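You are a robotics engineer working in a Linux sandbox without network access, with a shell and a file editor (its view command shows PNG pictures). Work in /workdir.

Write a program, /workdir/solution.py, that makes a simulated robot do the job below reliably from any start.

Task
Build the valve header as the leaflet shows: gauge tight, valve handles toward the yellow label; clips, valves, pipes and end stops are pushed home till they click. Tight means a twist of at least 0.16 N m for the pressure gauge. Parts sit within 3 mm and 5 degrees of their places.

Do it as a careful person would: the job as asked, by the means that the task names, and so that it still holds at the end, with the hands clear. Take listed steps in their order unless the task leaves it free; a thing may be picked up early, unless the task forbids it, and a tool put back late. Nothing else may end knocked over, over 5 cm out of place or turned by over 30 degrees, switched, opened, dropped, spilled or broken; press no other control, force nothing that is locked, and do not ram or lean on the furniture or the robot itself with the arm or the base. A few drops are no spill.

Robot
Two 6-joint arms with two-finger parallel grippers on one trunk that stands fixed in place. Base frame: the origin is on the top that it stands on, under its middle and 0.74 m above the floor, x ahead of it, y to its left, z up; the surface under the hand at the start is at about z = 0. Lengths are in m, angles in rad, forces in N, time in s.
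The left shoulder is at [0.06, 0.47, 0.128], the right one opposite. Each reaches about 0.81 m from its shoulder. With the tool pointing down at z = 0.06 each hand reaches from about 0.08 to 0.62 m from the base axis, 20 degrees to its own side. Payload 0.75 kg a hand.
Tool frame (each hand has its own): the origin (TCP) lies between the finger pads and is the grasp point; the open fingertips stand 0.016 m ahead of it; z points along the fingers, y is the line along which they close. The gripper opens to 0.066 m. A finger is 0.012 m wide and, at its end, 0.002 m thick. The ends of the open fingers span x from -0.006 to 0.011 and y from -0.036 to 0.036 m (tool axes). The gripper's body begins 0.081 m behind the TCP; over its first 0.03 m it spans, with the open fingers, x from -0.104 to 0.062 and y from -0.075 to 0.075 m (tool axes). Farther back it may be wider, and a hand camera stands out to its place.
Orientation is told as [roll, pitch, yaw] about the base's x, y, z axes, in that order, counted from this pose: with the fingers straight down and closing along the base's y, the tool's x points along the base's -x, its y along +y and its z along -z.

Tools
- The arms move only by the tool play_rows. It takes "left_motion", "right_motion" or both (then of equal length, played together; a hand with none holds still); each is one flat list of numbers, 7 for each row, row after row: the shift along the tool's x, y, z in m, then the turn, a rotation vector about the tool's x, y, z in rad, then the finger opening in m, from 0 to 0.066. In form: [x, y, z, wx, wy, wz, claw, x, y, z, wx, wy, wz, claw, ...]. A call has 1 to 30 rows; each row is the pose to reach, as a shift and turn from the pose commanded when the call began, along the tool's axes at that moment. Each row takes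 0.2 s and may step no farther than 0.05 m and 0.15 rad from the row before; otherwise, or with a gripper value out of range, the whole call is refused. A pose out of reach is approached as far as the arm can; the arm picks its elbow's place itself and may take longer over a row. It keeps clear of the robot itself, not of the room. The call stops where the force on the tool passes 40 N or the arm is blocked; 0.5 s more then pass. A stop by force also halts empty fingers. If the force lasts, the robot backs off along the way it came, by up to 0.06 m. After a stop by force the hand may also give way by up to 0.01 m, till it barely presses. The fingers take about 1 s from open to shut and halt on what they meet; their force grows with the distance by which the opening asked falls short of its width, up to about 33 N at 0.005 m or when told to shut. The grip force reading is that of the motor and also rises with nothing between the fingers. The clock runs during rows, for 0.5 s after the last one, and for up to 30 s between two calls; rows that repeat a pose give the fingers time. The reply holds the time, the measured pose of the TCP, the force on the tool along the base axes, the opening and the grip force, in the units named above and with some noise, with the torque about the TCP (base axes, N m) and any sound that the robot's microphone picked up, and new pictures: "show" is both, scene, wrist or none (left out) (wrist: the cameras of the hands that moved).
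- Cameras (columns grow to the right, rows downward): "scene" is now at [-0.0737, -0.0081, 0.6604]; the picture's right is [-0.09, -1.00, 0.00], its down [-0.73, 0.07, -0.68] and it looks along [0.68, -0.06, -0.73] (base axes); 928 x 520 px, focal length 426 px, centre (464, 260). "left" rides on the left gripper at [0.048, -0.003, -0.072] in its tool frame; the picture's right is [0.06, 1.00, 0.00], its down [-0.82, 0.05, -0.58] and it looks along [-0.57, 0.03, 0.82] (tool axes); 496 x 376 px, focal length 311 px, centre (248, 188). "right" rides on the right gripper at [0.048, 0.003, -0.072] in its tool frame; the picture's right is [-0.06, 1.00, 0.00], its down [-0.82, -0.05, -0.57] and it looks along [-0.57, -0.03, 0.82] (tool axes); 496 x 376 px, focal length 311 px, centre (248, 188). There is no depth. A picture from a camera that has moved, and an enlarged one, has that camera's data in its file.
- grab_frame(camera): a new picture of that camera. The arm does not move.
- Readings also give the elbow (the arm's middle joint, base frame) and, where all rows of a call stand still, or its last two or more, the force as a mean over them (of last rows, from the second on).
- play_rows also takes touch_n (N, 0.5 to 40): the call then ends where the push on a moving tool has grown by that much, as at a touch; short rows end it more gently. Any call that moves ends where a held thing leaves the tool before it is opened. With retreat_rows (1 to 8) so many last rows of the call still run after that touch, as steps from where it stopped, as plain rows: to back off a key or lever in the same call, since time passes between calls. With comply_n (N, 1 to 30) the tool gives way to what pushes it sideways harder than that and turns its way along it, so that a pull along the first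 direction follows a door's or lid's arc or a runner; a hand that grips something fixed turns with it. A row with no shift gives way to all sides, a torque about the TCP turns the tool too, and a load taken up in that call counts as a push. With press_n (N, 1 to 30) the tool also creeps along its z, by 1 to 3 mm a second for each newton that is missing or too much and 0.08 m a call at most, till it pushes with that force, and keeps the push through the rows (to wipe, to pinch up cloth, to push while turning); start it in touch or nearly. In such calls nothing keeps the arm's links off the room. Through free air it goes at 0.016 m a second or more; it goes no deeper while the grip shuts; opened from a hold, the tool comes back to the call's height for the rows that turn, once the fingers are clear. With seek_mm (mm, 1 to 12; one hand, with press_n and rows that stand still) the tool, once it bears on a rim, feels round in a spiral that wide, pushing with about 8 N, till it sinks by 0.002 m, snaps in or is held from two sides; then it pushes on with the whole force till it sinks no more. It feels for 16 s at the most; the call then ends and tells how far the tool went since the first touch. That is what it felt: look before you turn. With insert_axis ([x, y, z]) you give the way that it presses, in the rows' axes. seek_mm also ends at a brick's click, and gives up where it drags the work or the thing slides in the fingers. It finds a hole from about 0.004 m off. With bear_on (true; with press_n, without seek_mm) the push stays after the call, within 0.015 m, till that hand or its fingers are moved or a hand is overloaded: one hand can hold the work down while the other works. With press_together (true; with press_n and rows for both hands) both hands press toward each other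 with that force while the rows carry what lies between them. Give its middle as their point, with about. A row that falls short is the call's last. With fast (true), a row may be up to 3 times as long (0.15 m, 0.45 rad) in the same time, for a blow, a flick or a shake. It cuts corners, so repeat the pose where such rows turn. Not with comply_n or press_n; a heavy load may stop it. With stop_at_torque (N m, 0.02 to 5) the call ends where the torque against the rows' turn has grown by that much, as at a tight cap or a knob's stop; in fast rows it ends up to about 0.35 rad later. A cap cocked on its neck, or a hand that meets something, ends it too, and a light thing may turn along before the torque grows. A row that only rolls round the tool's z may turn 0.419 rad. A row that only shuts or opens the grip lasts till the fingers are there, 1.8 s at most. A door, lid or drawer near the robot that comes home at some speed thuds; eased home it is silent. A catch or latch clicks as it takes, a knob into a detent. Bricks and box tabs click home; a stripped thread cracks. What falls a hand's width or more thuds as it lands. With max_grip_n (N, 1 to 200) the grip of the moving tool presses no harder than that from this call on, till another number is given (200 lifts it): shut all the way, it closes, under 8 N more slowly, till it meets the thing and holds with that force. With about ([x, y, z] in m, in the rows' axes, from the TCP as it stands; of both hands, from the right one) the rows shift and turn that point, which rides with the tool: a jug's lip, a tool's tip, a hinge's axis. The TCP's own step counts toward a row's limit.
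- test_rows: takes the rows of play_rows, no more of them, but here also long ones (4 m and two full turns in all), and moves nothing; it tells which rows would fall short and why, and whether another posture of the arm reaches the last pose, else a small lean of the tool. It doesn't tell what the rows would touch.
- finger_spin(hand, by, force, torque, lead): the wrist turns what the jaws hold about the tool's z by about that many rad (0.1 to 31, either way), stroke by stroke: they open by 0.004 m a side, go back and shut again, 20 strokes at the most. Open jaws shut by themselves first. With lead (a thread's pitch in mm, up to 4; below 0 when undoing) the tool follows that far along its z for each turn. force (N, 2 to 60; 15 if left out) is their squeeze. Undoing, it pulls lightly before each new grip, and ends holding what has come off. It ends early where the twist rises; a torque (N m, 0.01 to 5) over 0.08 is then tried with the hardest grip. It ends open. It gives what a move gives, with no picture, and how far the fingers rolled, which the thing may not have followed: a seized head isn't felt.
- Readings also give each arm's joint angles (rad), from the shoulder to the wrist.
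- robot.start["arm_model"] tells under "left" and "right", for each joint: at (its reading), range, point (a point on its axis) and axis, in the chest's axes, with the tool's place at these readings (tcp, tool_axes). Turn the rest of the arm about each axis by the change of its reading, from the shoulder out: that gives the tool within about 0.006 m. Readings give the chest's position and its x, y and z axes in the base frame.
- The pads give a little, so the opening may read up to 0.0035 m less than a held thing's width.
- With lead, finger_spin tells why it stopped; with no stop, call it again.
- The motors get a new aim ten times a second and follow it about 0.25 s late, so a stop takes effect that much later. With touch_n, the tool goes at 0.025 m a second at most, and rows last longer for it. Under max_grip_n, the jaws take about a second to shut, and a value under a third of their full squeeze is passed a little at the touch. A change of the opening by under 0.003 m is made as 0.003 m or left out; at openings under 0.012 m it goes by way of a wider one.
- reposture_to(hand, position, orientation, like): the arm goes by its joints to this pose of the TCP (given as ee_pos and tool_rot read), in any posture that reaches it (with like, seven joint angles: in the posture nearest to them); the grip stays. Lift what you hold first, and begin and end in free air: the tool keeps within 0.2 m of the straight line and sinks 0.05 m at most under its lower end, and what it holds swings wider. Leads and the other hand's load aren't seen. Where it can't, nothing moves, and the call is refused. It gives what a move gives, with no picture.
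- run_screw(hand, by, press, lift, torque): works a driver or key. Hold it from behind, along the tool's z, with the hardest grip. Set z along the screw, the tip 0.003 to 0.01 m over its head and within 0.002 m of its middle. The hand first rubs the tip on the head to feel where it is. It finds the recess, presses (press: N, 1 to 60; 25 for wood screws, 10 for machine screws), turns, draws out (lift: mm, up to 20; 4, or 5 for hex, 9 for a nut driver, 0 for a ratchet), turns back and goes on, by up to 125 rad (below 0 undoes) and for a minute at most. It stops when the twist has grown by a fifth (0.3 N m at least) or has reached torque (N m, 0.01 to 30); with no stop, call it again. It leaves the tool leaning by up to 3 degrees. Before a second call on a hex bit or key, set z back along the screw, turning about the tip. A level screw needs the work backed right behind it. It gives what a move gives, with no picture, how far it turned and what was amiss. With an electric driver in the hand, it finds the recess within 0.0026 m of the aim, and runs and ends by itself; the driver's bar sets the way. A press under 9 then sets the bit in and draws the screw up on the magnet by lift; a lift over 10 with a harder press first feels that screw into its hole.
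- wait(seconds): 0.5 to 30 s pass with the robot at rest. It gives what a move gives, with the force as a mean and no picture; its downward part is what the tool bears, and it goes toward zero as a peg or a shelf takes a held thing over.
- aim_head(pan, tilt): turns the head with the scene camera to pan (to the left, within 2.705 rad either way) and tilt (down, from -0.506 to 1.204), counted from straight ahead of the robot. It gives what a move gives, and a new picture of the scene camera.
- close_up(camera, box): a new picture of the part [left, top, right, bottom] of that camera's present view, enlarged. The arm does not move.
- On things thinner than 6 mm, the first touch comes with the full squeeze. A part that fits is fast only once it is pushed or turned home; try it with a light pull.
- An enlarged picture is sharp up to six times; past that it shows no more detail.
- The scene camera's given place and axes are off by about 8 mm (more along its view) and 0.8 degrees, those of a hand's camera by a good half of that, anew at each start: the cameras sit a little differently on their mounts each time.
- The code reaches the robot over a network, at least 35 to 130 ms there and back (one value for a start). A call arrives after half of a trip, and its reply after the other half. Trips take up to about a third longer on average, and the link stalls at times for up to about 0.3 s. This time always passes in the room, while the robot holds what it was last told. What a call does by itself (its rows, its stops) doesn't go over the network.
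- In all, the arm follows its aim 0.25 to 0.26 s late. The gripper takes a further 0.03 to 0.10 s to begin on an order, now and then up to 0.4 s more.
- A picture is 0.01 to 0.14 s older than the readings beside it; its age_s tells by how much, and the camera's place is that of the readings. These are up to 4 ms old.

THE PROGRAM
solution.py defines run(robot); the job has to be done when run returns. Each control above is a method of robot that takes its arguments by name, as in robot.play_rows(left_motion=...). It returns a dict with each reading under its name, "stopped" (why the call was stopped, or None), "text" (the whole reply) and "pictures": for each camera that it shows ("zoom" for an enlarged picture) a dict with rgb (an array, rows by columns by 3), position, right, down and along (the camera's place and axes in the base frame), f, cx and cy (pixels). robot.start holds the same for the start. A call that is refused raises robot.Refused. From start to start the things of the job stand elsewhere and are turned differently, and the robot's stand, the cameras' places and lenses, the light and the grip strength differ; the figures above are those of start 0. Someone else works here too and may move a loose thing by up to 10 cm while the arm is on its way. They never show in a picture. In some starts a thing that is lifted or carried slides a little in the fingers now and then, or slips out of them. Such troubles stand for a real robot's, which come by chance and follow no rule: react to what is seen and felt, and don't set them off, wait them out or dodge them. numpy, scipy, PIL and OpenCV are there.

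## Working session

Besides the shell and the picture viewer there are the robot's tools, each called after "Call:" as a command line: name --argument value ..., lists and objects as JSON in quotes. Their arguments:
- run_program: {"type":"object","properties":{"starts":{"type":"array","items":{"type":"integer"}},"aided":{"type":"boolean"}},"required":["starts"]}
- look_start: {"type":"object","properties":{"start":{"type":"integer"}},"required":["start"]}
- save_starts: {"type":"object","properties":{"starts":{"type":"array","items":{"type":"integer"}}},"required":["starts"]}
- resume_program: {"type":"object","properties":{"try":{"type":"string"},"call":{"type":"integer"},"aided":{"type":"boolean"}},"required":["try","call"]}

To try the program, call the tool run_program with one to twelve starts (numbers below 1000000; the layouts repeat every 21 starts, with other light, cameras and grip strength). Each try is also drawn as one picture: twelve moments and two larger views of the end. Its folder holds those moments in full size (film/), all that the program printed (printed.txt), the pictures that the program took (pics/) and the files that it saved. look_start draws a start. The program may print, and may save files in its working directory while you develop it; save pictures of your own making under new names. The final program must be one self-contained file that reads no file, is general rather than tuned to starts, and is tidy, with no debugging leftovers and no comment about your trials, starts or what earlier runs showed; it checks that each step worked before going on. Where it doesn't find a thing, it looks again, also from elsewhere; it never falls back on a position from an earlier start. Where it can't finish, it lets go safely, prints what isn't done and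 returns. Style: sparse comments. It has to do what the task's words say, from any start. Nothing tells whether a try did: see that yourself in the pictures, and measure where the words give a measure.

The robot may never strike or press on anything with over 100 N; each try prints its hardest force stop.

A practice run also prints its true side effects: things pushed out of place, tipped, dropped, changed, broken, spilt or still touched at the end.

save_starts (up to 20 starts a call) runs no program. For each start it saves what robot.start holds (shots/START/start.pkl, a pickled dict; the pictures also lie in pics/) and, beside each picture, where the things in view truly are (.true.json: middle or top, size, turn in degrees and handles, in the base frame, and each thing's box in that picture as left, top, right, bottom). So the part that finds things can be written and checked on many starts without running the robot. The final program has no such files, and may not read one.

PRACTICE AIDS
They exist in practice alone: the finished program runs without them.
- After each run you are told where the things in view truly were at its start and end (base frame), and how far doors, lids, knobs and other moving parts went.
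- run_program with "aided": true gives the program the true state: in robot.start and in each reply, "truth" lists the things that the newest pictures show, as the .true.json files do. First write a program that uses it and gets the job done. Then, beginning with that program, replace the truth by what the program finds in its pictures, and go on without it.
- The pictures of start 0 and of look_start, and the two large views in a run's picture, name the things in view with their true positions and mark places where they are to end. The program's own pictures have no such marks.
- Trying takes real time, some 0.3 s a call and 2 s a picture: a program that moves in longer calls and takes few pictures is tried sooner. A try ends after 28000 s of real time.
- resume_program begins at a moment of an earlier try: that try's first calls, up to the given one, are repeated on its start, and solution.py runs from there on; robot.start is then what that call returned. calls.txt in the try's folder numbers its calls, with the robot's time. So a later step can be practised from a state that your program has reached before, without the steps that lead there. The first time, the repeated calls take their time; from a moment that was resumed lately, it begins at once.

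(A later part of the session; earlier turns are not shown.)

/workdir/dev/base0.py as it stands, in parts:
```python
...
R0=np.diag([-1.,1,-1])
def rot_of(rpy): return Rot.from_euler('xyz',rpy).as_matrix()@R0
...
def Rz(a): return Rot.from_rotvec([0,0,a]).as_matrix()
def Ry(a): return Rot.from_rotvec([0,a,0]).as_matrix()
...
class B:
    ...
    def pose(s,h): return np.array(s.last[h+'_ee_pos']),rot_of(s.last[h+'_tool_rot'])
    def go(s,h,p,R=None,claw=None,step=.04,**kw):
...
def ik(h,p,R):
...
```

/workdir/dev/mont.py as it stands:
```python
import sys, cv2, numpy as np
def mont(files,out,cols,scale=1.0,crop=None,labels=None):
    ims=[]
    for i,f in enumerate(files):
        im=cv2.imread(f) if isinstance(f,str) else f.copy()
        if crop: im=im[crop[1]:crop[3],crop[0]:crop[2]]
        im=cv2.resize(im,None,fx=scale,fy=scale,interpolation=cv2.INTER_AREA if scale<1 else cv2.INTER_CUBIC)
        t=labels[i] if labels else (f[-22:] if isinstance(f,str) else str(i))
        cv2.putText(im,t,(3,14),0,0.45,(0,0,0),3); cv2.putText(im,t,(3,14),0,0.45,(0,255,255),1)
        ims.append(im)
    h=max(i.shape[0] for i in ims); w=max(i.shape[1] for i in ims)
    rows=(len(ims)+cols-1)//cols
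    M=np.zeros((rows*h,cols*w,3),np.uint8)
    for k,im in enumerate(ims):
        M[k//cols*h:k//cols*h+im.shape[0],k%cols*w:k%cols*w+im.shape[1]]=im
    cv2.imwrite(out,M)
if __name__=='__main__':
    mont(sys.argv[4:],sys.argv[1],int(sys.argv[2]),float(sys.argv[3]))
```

View /workdir/view/a.png

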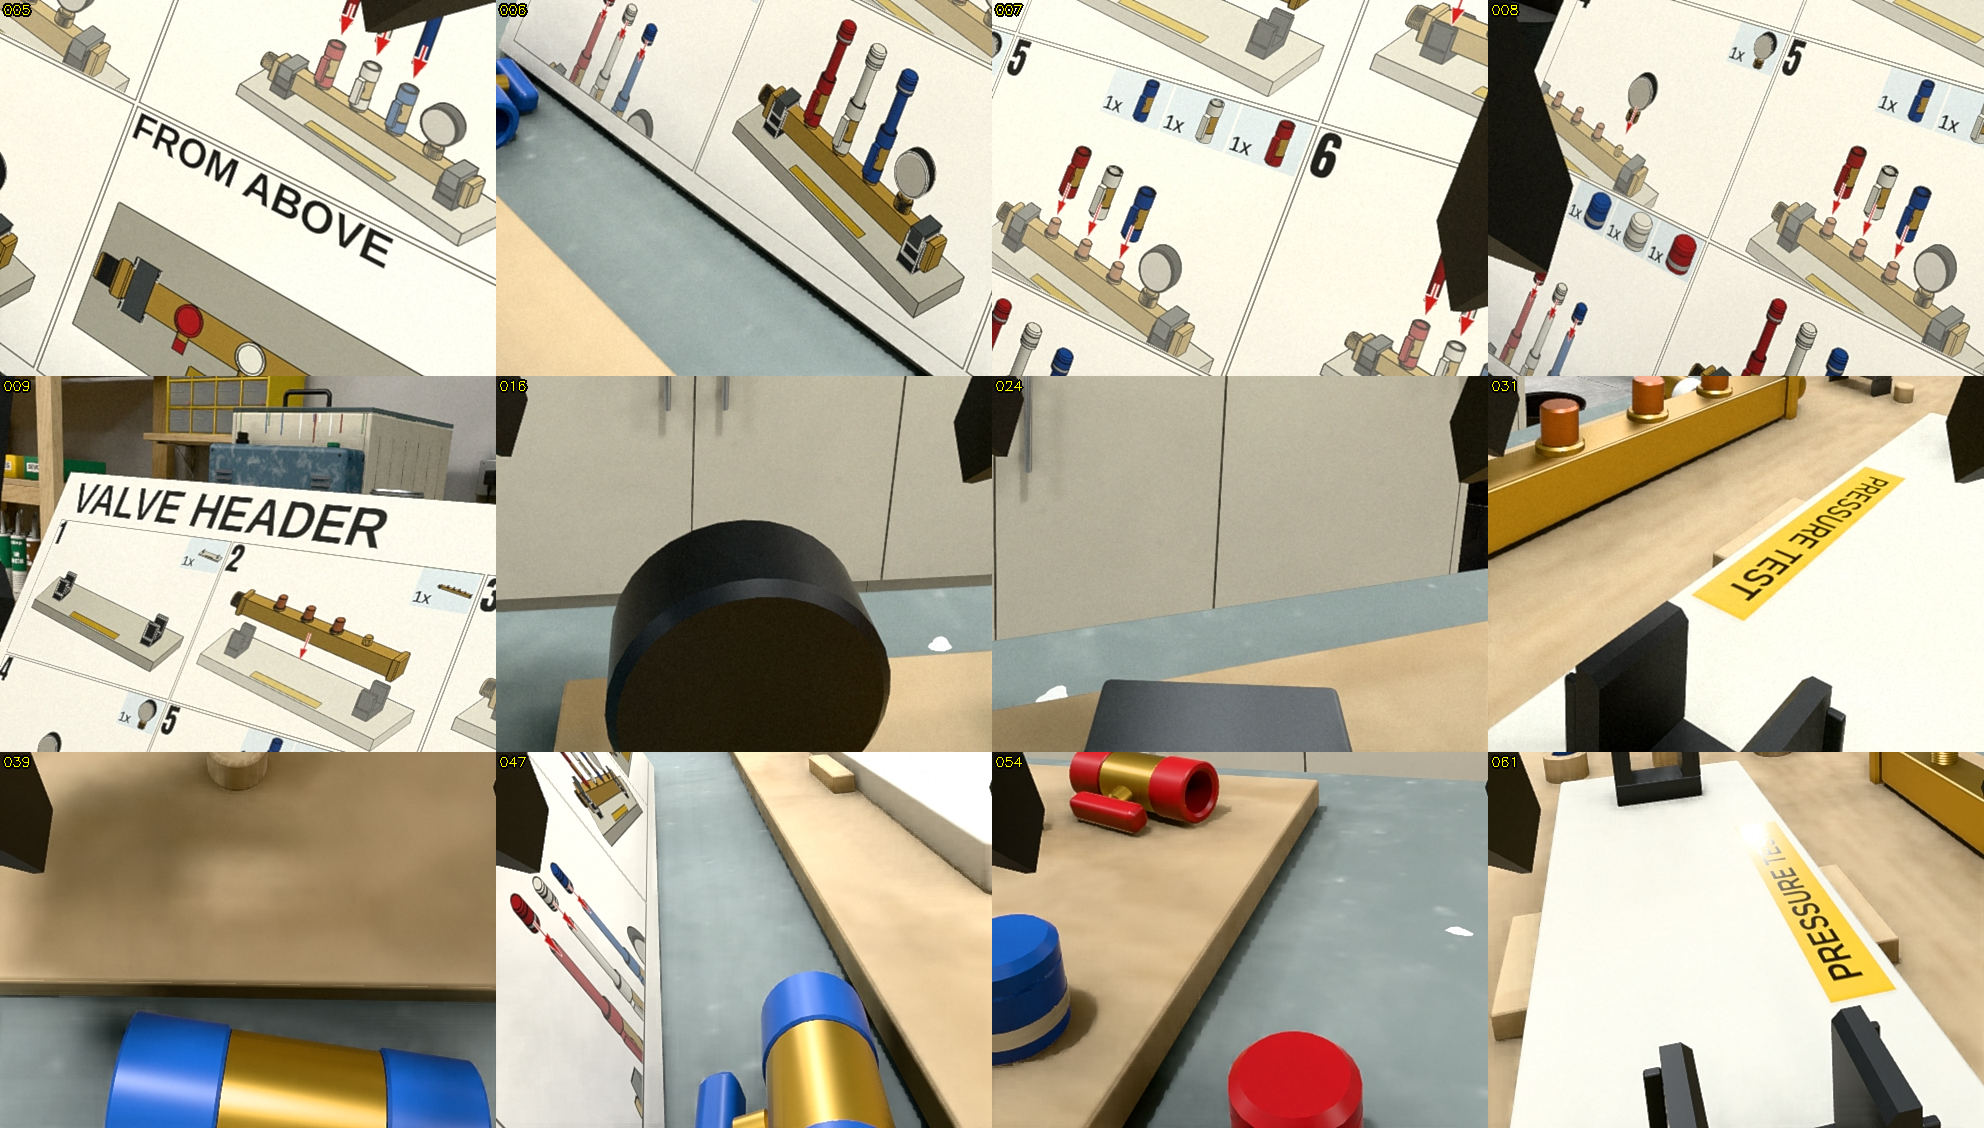

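```bash
cd /workdir; cat dev/base0.py > solution.py; cat >> solution.py <<'E'
def run(robot):
    b=B(robot); log=[]
    np.set_printoptions(precision=2,suppress=True,linewidth=150)
    b.go('right',[.35,-.45,.27],R0)
    def look(h,P,yaw,tilt,back=.045,side=0.):
        R=Rz(yaw)@Ry(-tilt)@R0
        p=np.array(P)-R[:,2]*back-R[:,0]*side
        b.go(h,[p[0],p[1],.18],R); r=b.go(h,p,R); b.last=robot.wait(seconds=1)
        robot.grab_frame(camera=h); robot.close_up(camera=h,box=[128,15,368,195])
        b.go(h,[p[0],p[1],.18],R)
    b.go('left',[.42,.25,.24],Rz(-.4)@R0)
    look('left',[.6,.36,.04],.3,.5,back=.1)
    look('left',[.611,.258,.024],-.4,.8,back=.06)
    look('left',[.575,.16,.04],-1.,.8,back=.06)
    look('left',[.425,.17,.05],-1.5,.7,back=.06)
    look('left',[.425,.17,.05],-.3,.5,back=.06)
    h='left'
    b.go('left',[.425,.1,.13],Rz(-.8)@Ry(-.6)@R0); 
    for i in range(4):
        r=robot.wait(seconds=.5); print('wait',np.array(r['left_ee_pos'])*1000,np.array(r['left_tool_rot'])*57.3,r['left_force'])
    b.last=r; p0,Ra=b.pose(h)
    for ax in range(3):
        c=np.zeros(3)
        for d in [.001]*4+[-.001]*8+[.004]:
            v=np.zeros(3); v[ax]=d; c+=v
            r=robot.play_rows(left_motion=[*(Ra.T@v),0,0,0,.066,*(Ra.T@v),0,0,0,.066])
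            print(c*1000,(np.array(r['left_ee_pos'])-p0)*1000,Rot.from_matrix(rot_of(r['left_tool_rot'])@Ra.T).as_rotvec()*57.3,r['left_force'])
    b.last=r
    b.go('left',[.42,.3,.24],Rz(-1)@R0)
    b.go('left',[.35,.55,.25],R0)
    b.go('right',[.3,-.25,.2],R0)
    look('right',[.293,-.196,.01],.1,-.2,back=.06)
    look('right',[.293,-.196,.01],1.5,.8,back=.07)
    look('right',[.478,-.335,.011],.4,.7,back=.07)
    look('right',[.558,-.192,.024],1.3,.9,back=.08)
    look('right',[.575,-.08,.05],1.0,.8,back=.08)
    look('right',[.599,-.235,.024],0,.6,back=.07)
    look('right',[.425,-.07,.05],1.5,.7,back=.06)
E
```

```text
(no output)
```

Call:
run_program --starts '[0]'

```text
start 0: the program ran to its end; ended at 133 s after 121 calls; force stops 0; side effects: none; picture: runs/008_start0/film.png
truly, at the start (base frame, m): brass header middle [0.575, 0.041, 0.039], turned 90.0 degrees; saddle clip middle [0.558, -0.192, 0.024], turned -107.0 degrees; saddle clip middle [0.611, 0.258, 0.024], turned -19.0 degrees; pressure gauge middle [0.6, 0.36, 0.049], turned 90.0 degrees; red push-fit valve middle [0.599, -0.235, 0.024], turned 164.0 degrees; white push-fit valve middle [0.632, -0.054, 0.024], turned 69.0 degrees; blue push-fit valve middle [0.293, -0.196, 0.01], turned 173.0 degrees; red pipe length middle [0.52, 0.285, 0.057], turned 90.0 degrees; white pipe length middle [0.445, 0.285, 0.057], turned 90.0 degrees; blue pipe length middle [0.37, 0.285, 0.057], turned 90.0 degrees; red end stop middle [0.478, -0.335, 0.011], turned 102.0 degrees; white end stop middle [0.522, 0.369, 0.025], turned 15.0 degrees; blue end stop middle [0.482, -0.27, 0.025], turned -21.0 degrees; leaflet middle [0.168, -0.022, 0.133], turned 92.0 degrees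; header mount middle [0.425, 0.05, 0.042], turned 90.0 degrees; valve header board middle [0.485, 0.05, 0.016], turned 90.0 degrees
truly, at the end (base frame, m): brass header middle [0.575, 0.041, 0.039], turned 90.0 degrees; saddle clip middle [0.611, 0.258, 0.024], turned -19.0 degrees; pressure gauge middle [0.6, 0.36, 0.049], turned 90.0 degrees; white push-fit valve middle [0.632, -0.054, 0.024], turned 69.0 degrees; blue push-fit valve middle [0.293, -0.196, 0.01], turned 173.0 degrees; red pipe length middle [0.52, 0.285, 0.057], turned 90.0 degrees; white pipe length middle [0.445, 0.285, 0.057], turned 90.0 degrees; blue pipe length middle [0.37, 0.285, 0.057], turned 90.0 degrees; red end stop middle [0.478, -0.335, 0.011], turned 102.0 degrees; white end stop middle [0.522, 0.369, 0.025], turned 15.0 degrees; blue end stop middle [0.482, -0.27, 0.025], turned -21.0 degrees; header mount middle [0.425, 0.05, 0.042], turned 90.0 degrees; valve header board middle [0.485, 0.05, 0.016], turned 90.0 degrees; scrap tray middle [0.3, 0.495, 0.013], turned 90.0 degrees; leaflet middle [0.168, -0.022, 0.133], turned 92.0 degrees
7] [-8.2, 6.7, -1.2]
[2. 0. 0.] [ 1.3 -0.2  0. ] [-0.02 -0.15  0.01] [-7.6, 6.8, -1.1]
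[3. 0. 0.] [ 2.7 -0.2  0.8] [-0.02 -0.15  0.01] [-7.4, 6.1, -2.6]
[4. 0. 0.] [ 2.9 -0.2  1. ] [-0.02 -0.15  0.01] [-8.9, 6.1, -1.0]
[3. 0. 0.] [ 3.1 -0.3  1.2] [-0.1  -0.23 -0.05] [-7.7, 5.5, -0.8]
[2. 0. 0.] [ 3.2 -0.3  1.3] [-0.1  -0.23  0.07] [-4.1, 3.8, -0.9]
[1. 0. 0.] [ 3.5 -0.4  1.4] [-0.1  -0.23  0.07] [-2.3, 2.5, -0.9]
[0. 0. 0.] [ 3.8 -0.2  1.4] [-0.01 -0.33 -0.01] [-0.6, 1.5, 0.2]
[-1.  0.  0.] [ 4.3 -0.2  1.4] [-0.05 -0.37  0.05] [2.9, -2.5, 0.9]
[-2.  0.  0.] [ 4.4 -0.2  1.3] [-0.05 -0.37  0.05] [5.4, -3.6, 2.5]
[-3.  0.  0.] [4.  0.5 0.6] [ 0.06 -0.4   0.23] [6.6, -3.9, 1.0]
[-4.  0.  0.] [ 3.1  0.7 -0.8] [ 0.14 -0.32  0.29] [7.6, -5.5, 0.4]
[0. 0. 0.] [ 2.6  0.7 -1.1] [ 0.18 -0.02  0.33] [-4.5, 2.3, -2.4]
[0. 1. 0.] [ 2.3  0.6 -0.7] [ 0.18 -0.02  0.21] [-0.7, -0.5, -0.2]
[0. 2. 0.] [ 2.1  0.1 -0.5] [ 0.02 -0.11  0.07] [1.5, -2.7, 0.7]
[0. 3. 0.] [ 2.1  0.1 -0.5] [ 0.02 -0.11 -0.05] [0.9, -4.2, 0.4]
[0. 4. 0.] [ 2.2  0.4 -0.5] [ 0.02 -0.11 -0.05] [4.8, -6.4, -0.2]
[0. 3. 0.] [ 2.2  0.5 -0.6] [ 0.02 -0.11 -0.05] [3.4, -5.3, 0.7]
[0. 2. 0.] [ 2.3  0.7 -0.6] [ 0.06 -0.14 -0.02] [1.8, -0.2, -1.8]
[0. 1. 0.] [ 2.3  0.7 -0.6] [ 0.06 -0.14 -0.02] [1.6, -0.7, -1.0]
[0. 0. 0.] [ 2.5  0.8 -0.5] [ 0.16 -0.17 -0.01] [-1.0, 2.5, -1.6]
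[ 0. -1.  0.] [ 2.8  1.2 -0.7] [ 0.2  -0.13  0.05] [-4.3, 4.4, -2.3]
[ 0. -2.  0.] [3.1 0.6 0.3] [ 0.16 -0.17  0.05] [-6.2, 6.8, -1.9]
[ 0. -3.  0.] [3.4 0.6 0.5] [ 0.16 -0.17  0.05] [-5.2, 7.3, -1.6]
[ 0. -4.  0.] [3.6 0.3 1.4] [ 0.14 -0.32  0.23] [-6.4, 8.0, -2.7]
[0. 0. 0.] [3.4 0.  1.5] [ 0.05 -0.21  0.25] [0.1, -1.3, 0.2]
[0. 0. 1.] [3.4 0.  1.5] [ 0.05 -0.21  0.25] [0.1, 0.0, -0.3]
[0. 0. 2.] [3.1 0.2 1.3] [ 0.09 -0.18  0.25] [-0.2, 1.0, -0.4]
[0. 0. 3.] [2.9 0.5 1. ] [0.22 0.02 0.27] [-2.4, 1.4, -3.1]
[0. 0. 4.] [2.7 0.7 1. ] [0.3  0.1  0.33] [-1.3, -0.5, -1.0]
[0. 0. 3.] [2.8 0.6 1.2] [0.22 0.02 0.33] [-3.9, 4.1, -1.9]
[0. 0. 2.] [2.9 0.3 1.5] [0.19 0.05 0.18] [-1.2, 0.8, 0.4]
[0. 0. 1.] [3.3 0.2 1.9] [ 0.03 -0.03  0.15] [1.4, 0.1, 0.1]
[0. 0. 0.] [3.4 0.1 2. ] [-0.05 -0.11  0.15] [-0.2, 0.7, -0.5]
[ 0.  0. -1.] [ 4.1 -0.7  2.6] [-0.26 -0.31  0.15] [2.5, -3.6, 1.9]
[ 0.  0. -2.] [ 4.3 -0.8  2.7] [-0.31 -0.42  0.18] [1.1, -1.4, 1.4]
[ 0.  0. -3.] [ 4.5 -1.   2.8] [-0.39 -0.5   0.18] [1.6, -1.6, 2.7]
[ 0.  0. -4.] [ 4.6 -1.   2.4] [-0.47 -0.58  0.18] [3.2, -2.2, 2.8]
[0. 0. 0.] [ 3.6 -0.3  1.2] [-0.18 -0.3   0.18] [-0.4, -0.9, -0.4]
```

```bash
cd /workdir; head -6 runs/008_start0/printed.txt; python3 - <<'E'
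import sys; sys.path.insert(0,'dev')
from mont import *
import glob
fs=sorted(glob.glob('runs/008_start0/pics/*zoom.png'))
mont([cv2.rotate(cv2.imread(f),cv2.ROTATE_180) for f in fs],'view/a.png',4,1,labels=[f[-12:-9] for f in fs])
E
```

```text
wait [420.4  96.9 138.8] [  0.   -35.12 -46.41] [-8.0, 7.1, -0.5]
wait [420.6  96.8 139. ] [  0.   -35.18 -46.41] [-6.5, 5.5, -1.6]
wait [420.9  96.7 139.2] [  0.   -35.18 -46.41] [-6.4, 5.6, -0.7]
wait [421.   96.5 139.5] [  0.   -35.18 -46.41] [-5.8, 4.8, -0.8]
[1. 0. 0.] [ 0.5 -0.6 -0.1] [-0.02 -0.15  0.07] [-8.2, 6.7, -1.2]
[2. 0. 0.] [ 1.3 -0.2  0. ] [-0.02 -0.15  0.01] [-7.6, 6.8, -1.1]
```

View /workdir/view/a.png

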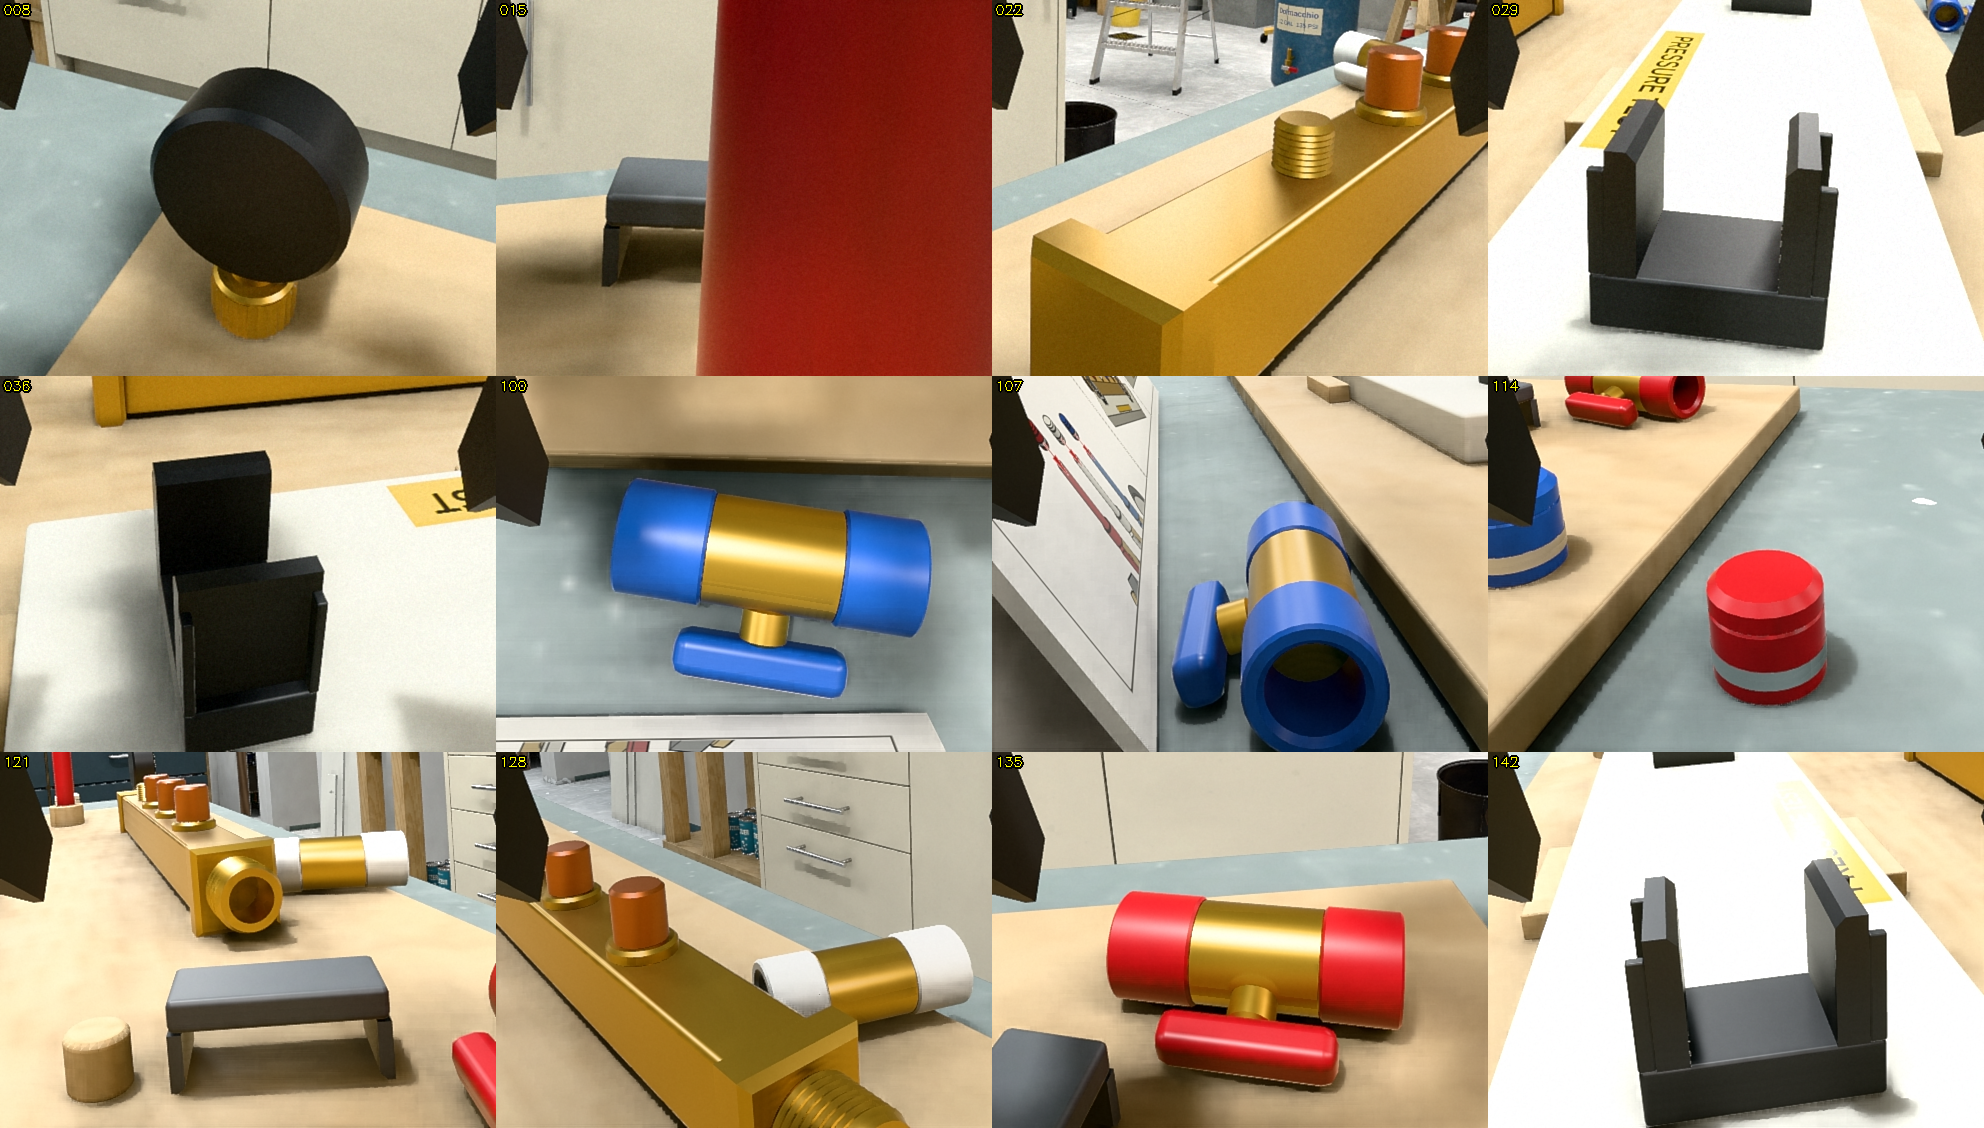

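```bash
cd /workdir; cat dev/base0.py > solution.py; cat >> solution.py <<'E'
def proj(pic,P):
    d=np.array(P)-pic['position']; z=d@pic['along']
    return np.array([pic['cx']+pic['f']*(d@pic['right'])/z,pic['cy']+pic['f']*(d@pic['down'])/z])
def run(robot):
    b=B(robot); log=[]
    b.go('right',[.35,-.55,.27],R0)
    pic=robot.aim_head(pan=0.2,tilt=.75)['pictures']['scene']
    P=np.array([.42,.12,.2]); v=P+[0,.07,0]-pic['position']; v/=np.linalg.norm(v)
    z=np.array([0,-1.,0]); z-=v*(v@z); z/=np.linalg.norm(z)
    b.go('left',[.4,.15,.22],Rz(-1.4)@Ry(-.7)@R0)
    for x,claw in ((-v,.066),(np.cross(-v,z),.066),(np.cross(-v,z),.02),(-v,.02)):
        R=np.c_[x,np.cross(z,x),z]
        if R[2,0]>0 and abs(x@v)<.5: R=R@Rz(np.pi)
        print([q.round(2) for q in ik('left',P,R)])
        b.go('left',P,R,claw=claw); b.last=robot.wait(seconds=2)
        p,R=b.pose('left'); u,w=proj(pic,p-R[:,2]*.1)
        r=robot.close_up(camera='scene',box=[int(u-145),int(w-82),int(u+145),int(w+82)])
        log.append((r['pictures']['zoom'],p,R,b.last['left_width'],robot.grab_frame(camera='left')['pictures']['left']))
    pickle.dump(log,open('grip.pkl','wb'))
    b.go('left',[.35,.3,.27],Rz(-1)@R0)
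E
```

```text
(no output)
```

Call:
run_program --starts '[0]'

```text
start 0: the program ran to its end; ended at 35 s after 20 calls; force stops 0; side effects: none; picture: runs/009_start0/film.png
truly, at the start (base frame, m): brass header middle [0.575, 0.041, 0.039], turned 90.0 degrees; saddle clip middle [0.558, -0.192, 0.024], turned -107.0 degrees; saddle clip middle [0.611, 0.258, 0.024], turned -19.0 degrees; pressure gauge middle [0.6, 0.36, 0.049], turned 90.0 degrees; red push-fit valve middle [0.599, -0.235, 0.024], turned 164.0 degrees; white push-fit valve middle [0.632, -0.054, 0.024], turned 69.0 degrees; blue push-fit valve middle [0.293, -0.196, 0.01], turned 173.0 degrees; red pipe length middle [0.52, 0.285, 0.057], turned 90.0 degrees; white pipe length middle [0.445, 0.285, 0.057], turned 90.0 degrees; blue pipe length middle [0.37, 0.285, 0.057], turned 90.0 degrees; red end stop middle [0.478, -0.335, 0.011], turned 102.0 degrees; white end stop middle [0.522, 0.369, 0.025], turned 15.0 degrees; blue end stop middle [0.482, -0.27, 0.025], turned -21.0 degrees; leaflet middle [0.168, -0.022, 0.133], turned 92.0 degrees; header mount middle [0.425, 0.05, 0.042], turned 90.0 degrees; valve header board middle [0.485, 0.05, 0.016], turned 90.0 degrees
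truly, at the end (base frame, m): brass header middle [0.575, 0.041, 0.039], turned 90.0 degrees; saddle clip middle [0.558, -0.192, 0.024], turned -107.0 degrees; saddle clip middle [0.611, 0.258, 0.024], turned -19.0 degrees; pressure gauge middle [0.6, 0.36, 0.049], turned 90.0 degrees; red push-fit valve middle [0.599, -0.235, 0.024], turned 164.0 degrees; white push-fit valve middle [0.632, -0.054, 0.024], turned 69.0 degrees; blue push-fit valve middle [0.293, -0.196, 0.01], turned 173.0 degrees; red pipe length middle [0.52, 0.285, 0.057], turned 90.0 degrees; white pipe length middle [0.445, 0.285, 0.057], turned 90.0 degrees; blue pipe length middle [0.37, 0.285, 0.057], turned 90.0 degrees; red end stop middle [0.478, -0.335, 0.011], turned 102.0 degrees; white end stop middle [0.522, 0.369, 0.025], turned 15.0 degrees; blue end stop middle [0.482, -0.27, 0.025], turned -21.0 degrees; scrap tray middle [0.3, 0.495, 0.013], turned 90.0 degrees; header mount middle [0.425, 0.05, 0.042], turned 90.0 degrees; valve header board middle [0.485, 0.05, 0.016], turned 90.0 degrees
[array([0.45, 0.2 , 2.  , 1.82, 0.96, 0.09]), array([ 0.45,  0.2 ,  2.  , -1.32, -0.96, -3.05])]
[array([ 0.45,  0.2 ,  2.  ,  1.82,  0.96, -1.48]), array([ 0.45,  0.2 ,  2.  , -1.32, -0.96,  1.66])]
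[array([ 0.45,  0.2 ,  2.  ,  1.82,  0.96, -1.48]), array([ 0.45,  0.2 ,  2.  , -1.32, -0.96,  1.66])]
[array([0.45, 0.2 , 2.  , 1.82, 0.96, 0.09]), array([ 0.45,  0.2 ,  2.  , -1.32, -0.96, -3.05])]
```

```bash
cd /workdir; cat > dev/t.py <<'E'
import sys; sys.path.insert(0,'dev')
from base0 import *
from mont import *
log=pickle.load(open('runs/009_start0/grip.pkl','rb'))
def proj(pic,P):
    d=np.array(P)-pic['position']; z=d@pic['along']
    return np.array([pic['cx']+pic['f']*(d@pic['right'])/z,pic['cy']+pic['f']*(d@pic['down'])/z])
ims=[]
for k,(pic,p,R,w,_) in enumerate(log):
    im=np.ascontiguousarray((255*(pic['rgb'][...,::-1]/255.)**.55).astype(np.uint8))
    ax=1 if k in (0,3) else 0
    for z in np.arange(-.24,.021,.02):
        for a in np.arange(-.12,.081,.02):
            l=np.zeros(3); l[2]=z; l[ax]=a
            u=proj(pic,p+R@l).astype(int); cv2.circle(im,tuple(u),2,(0,0,255) if abs(a)<1e-6 or abs(z)<1e-6 else (0,255,0),-1)
    ims.append(im)
mont(ims,'view/a.png',2,1)
E
python3 dev/t.py
```

```text
(no output)
```

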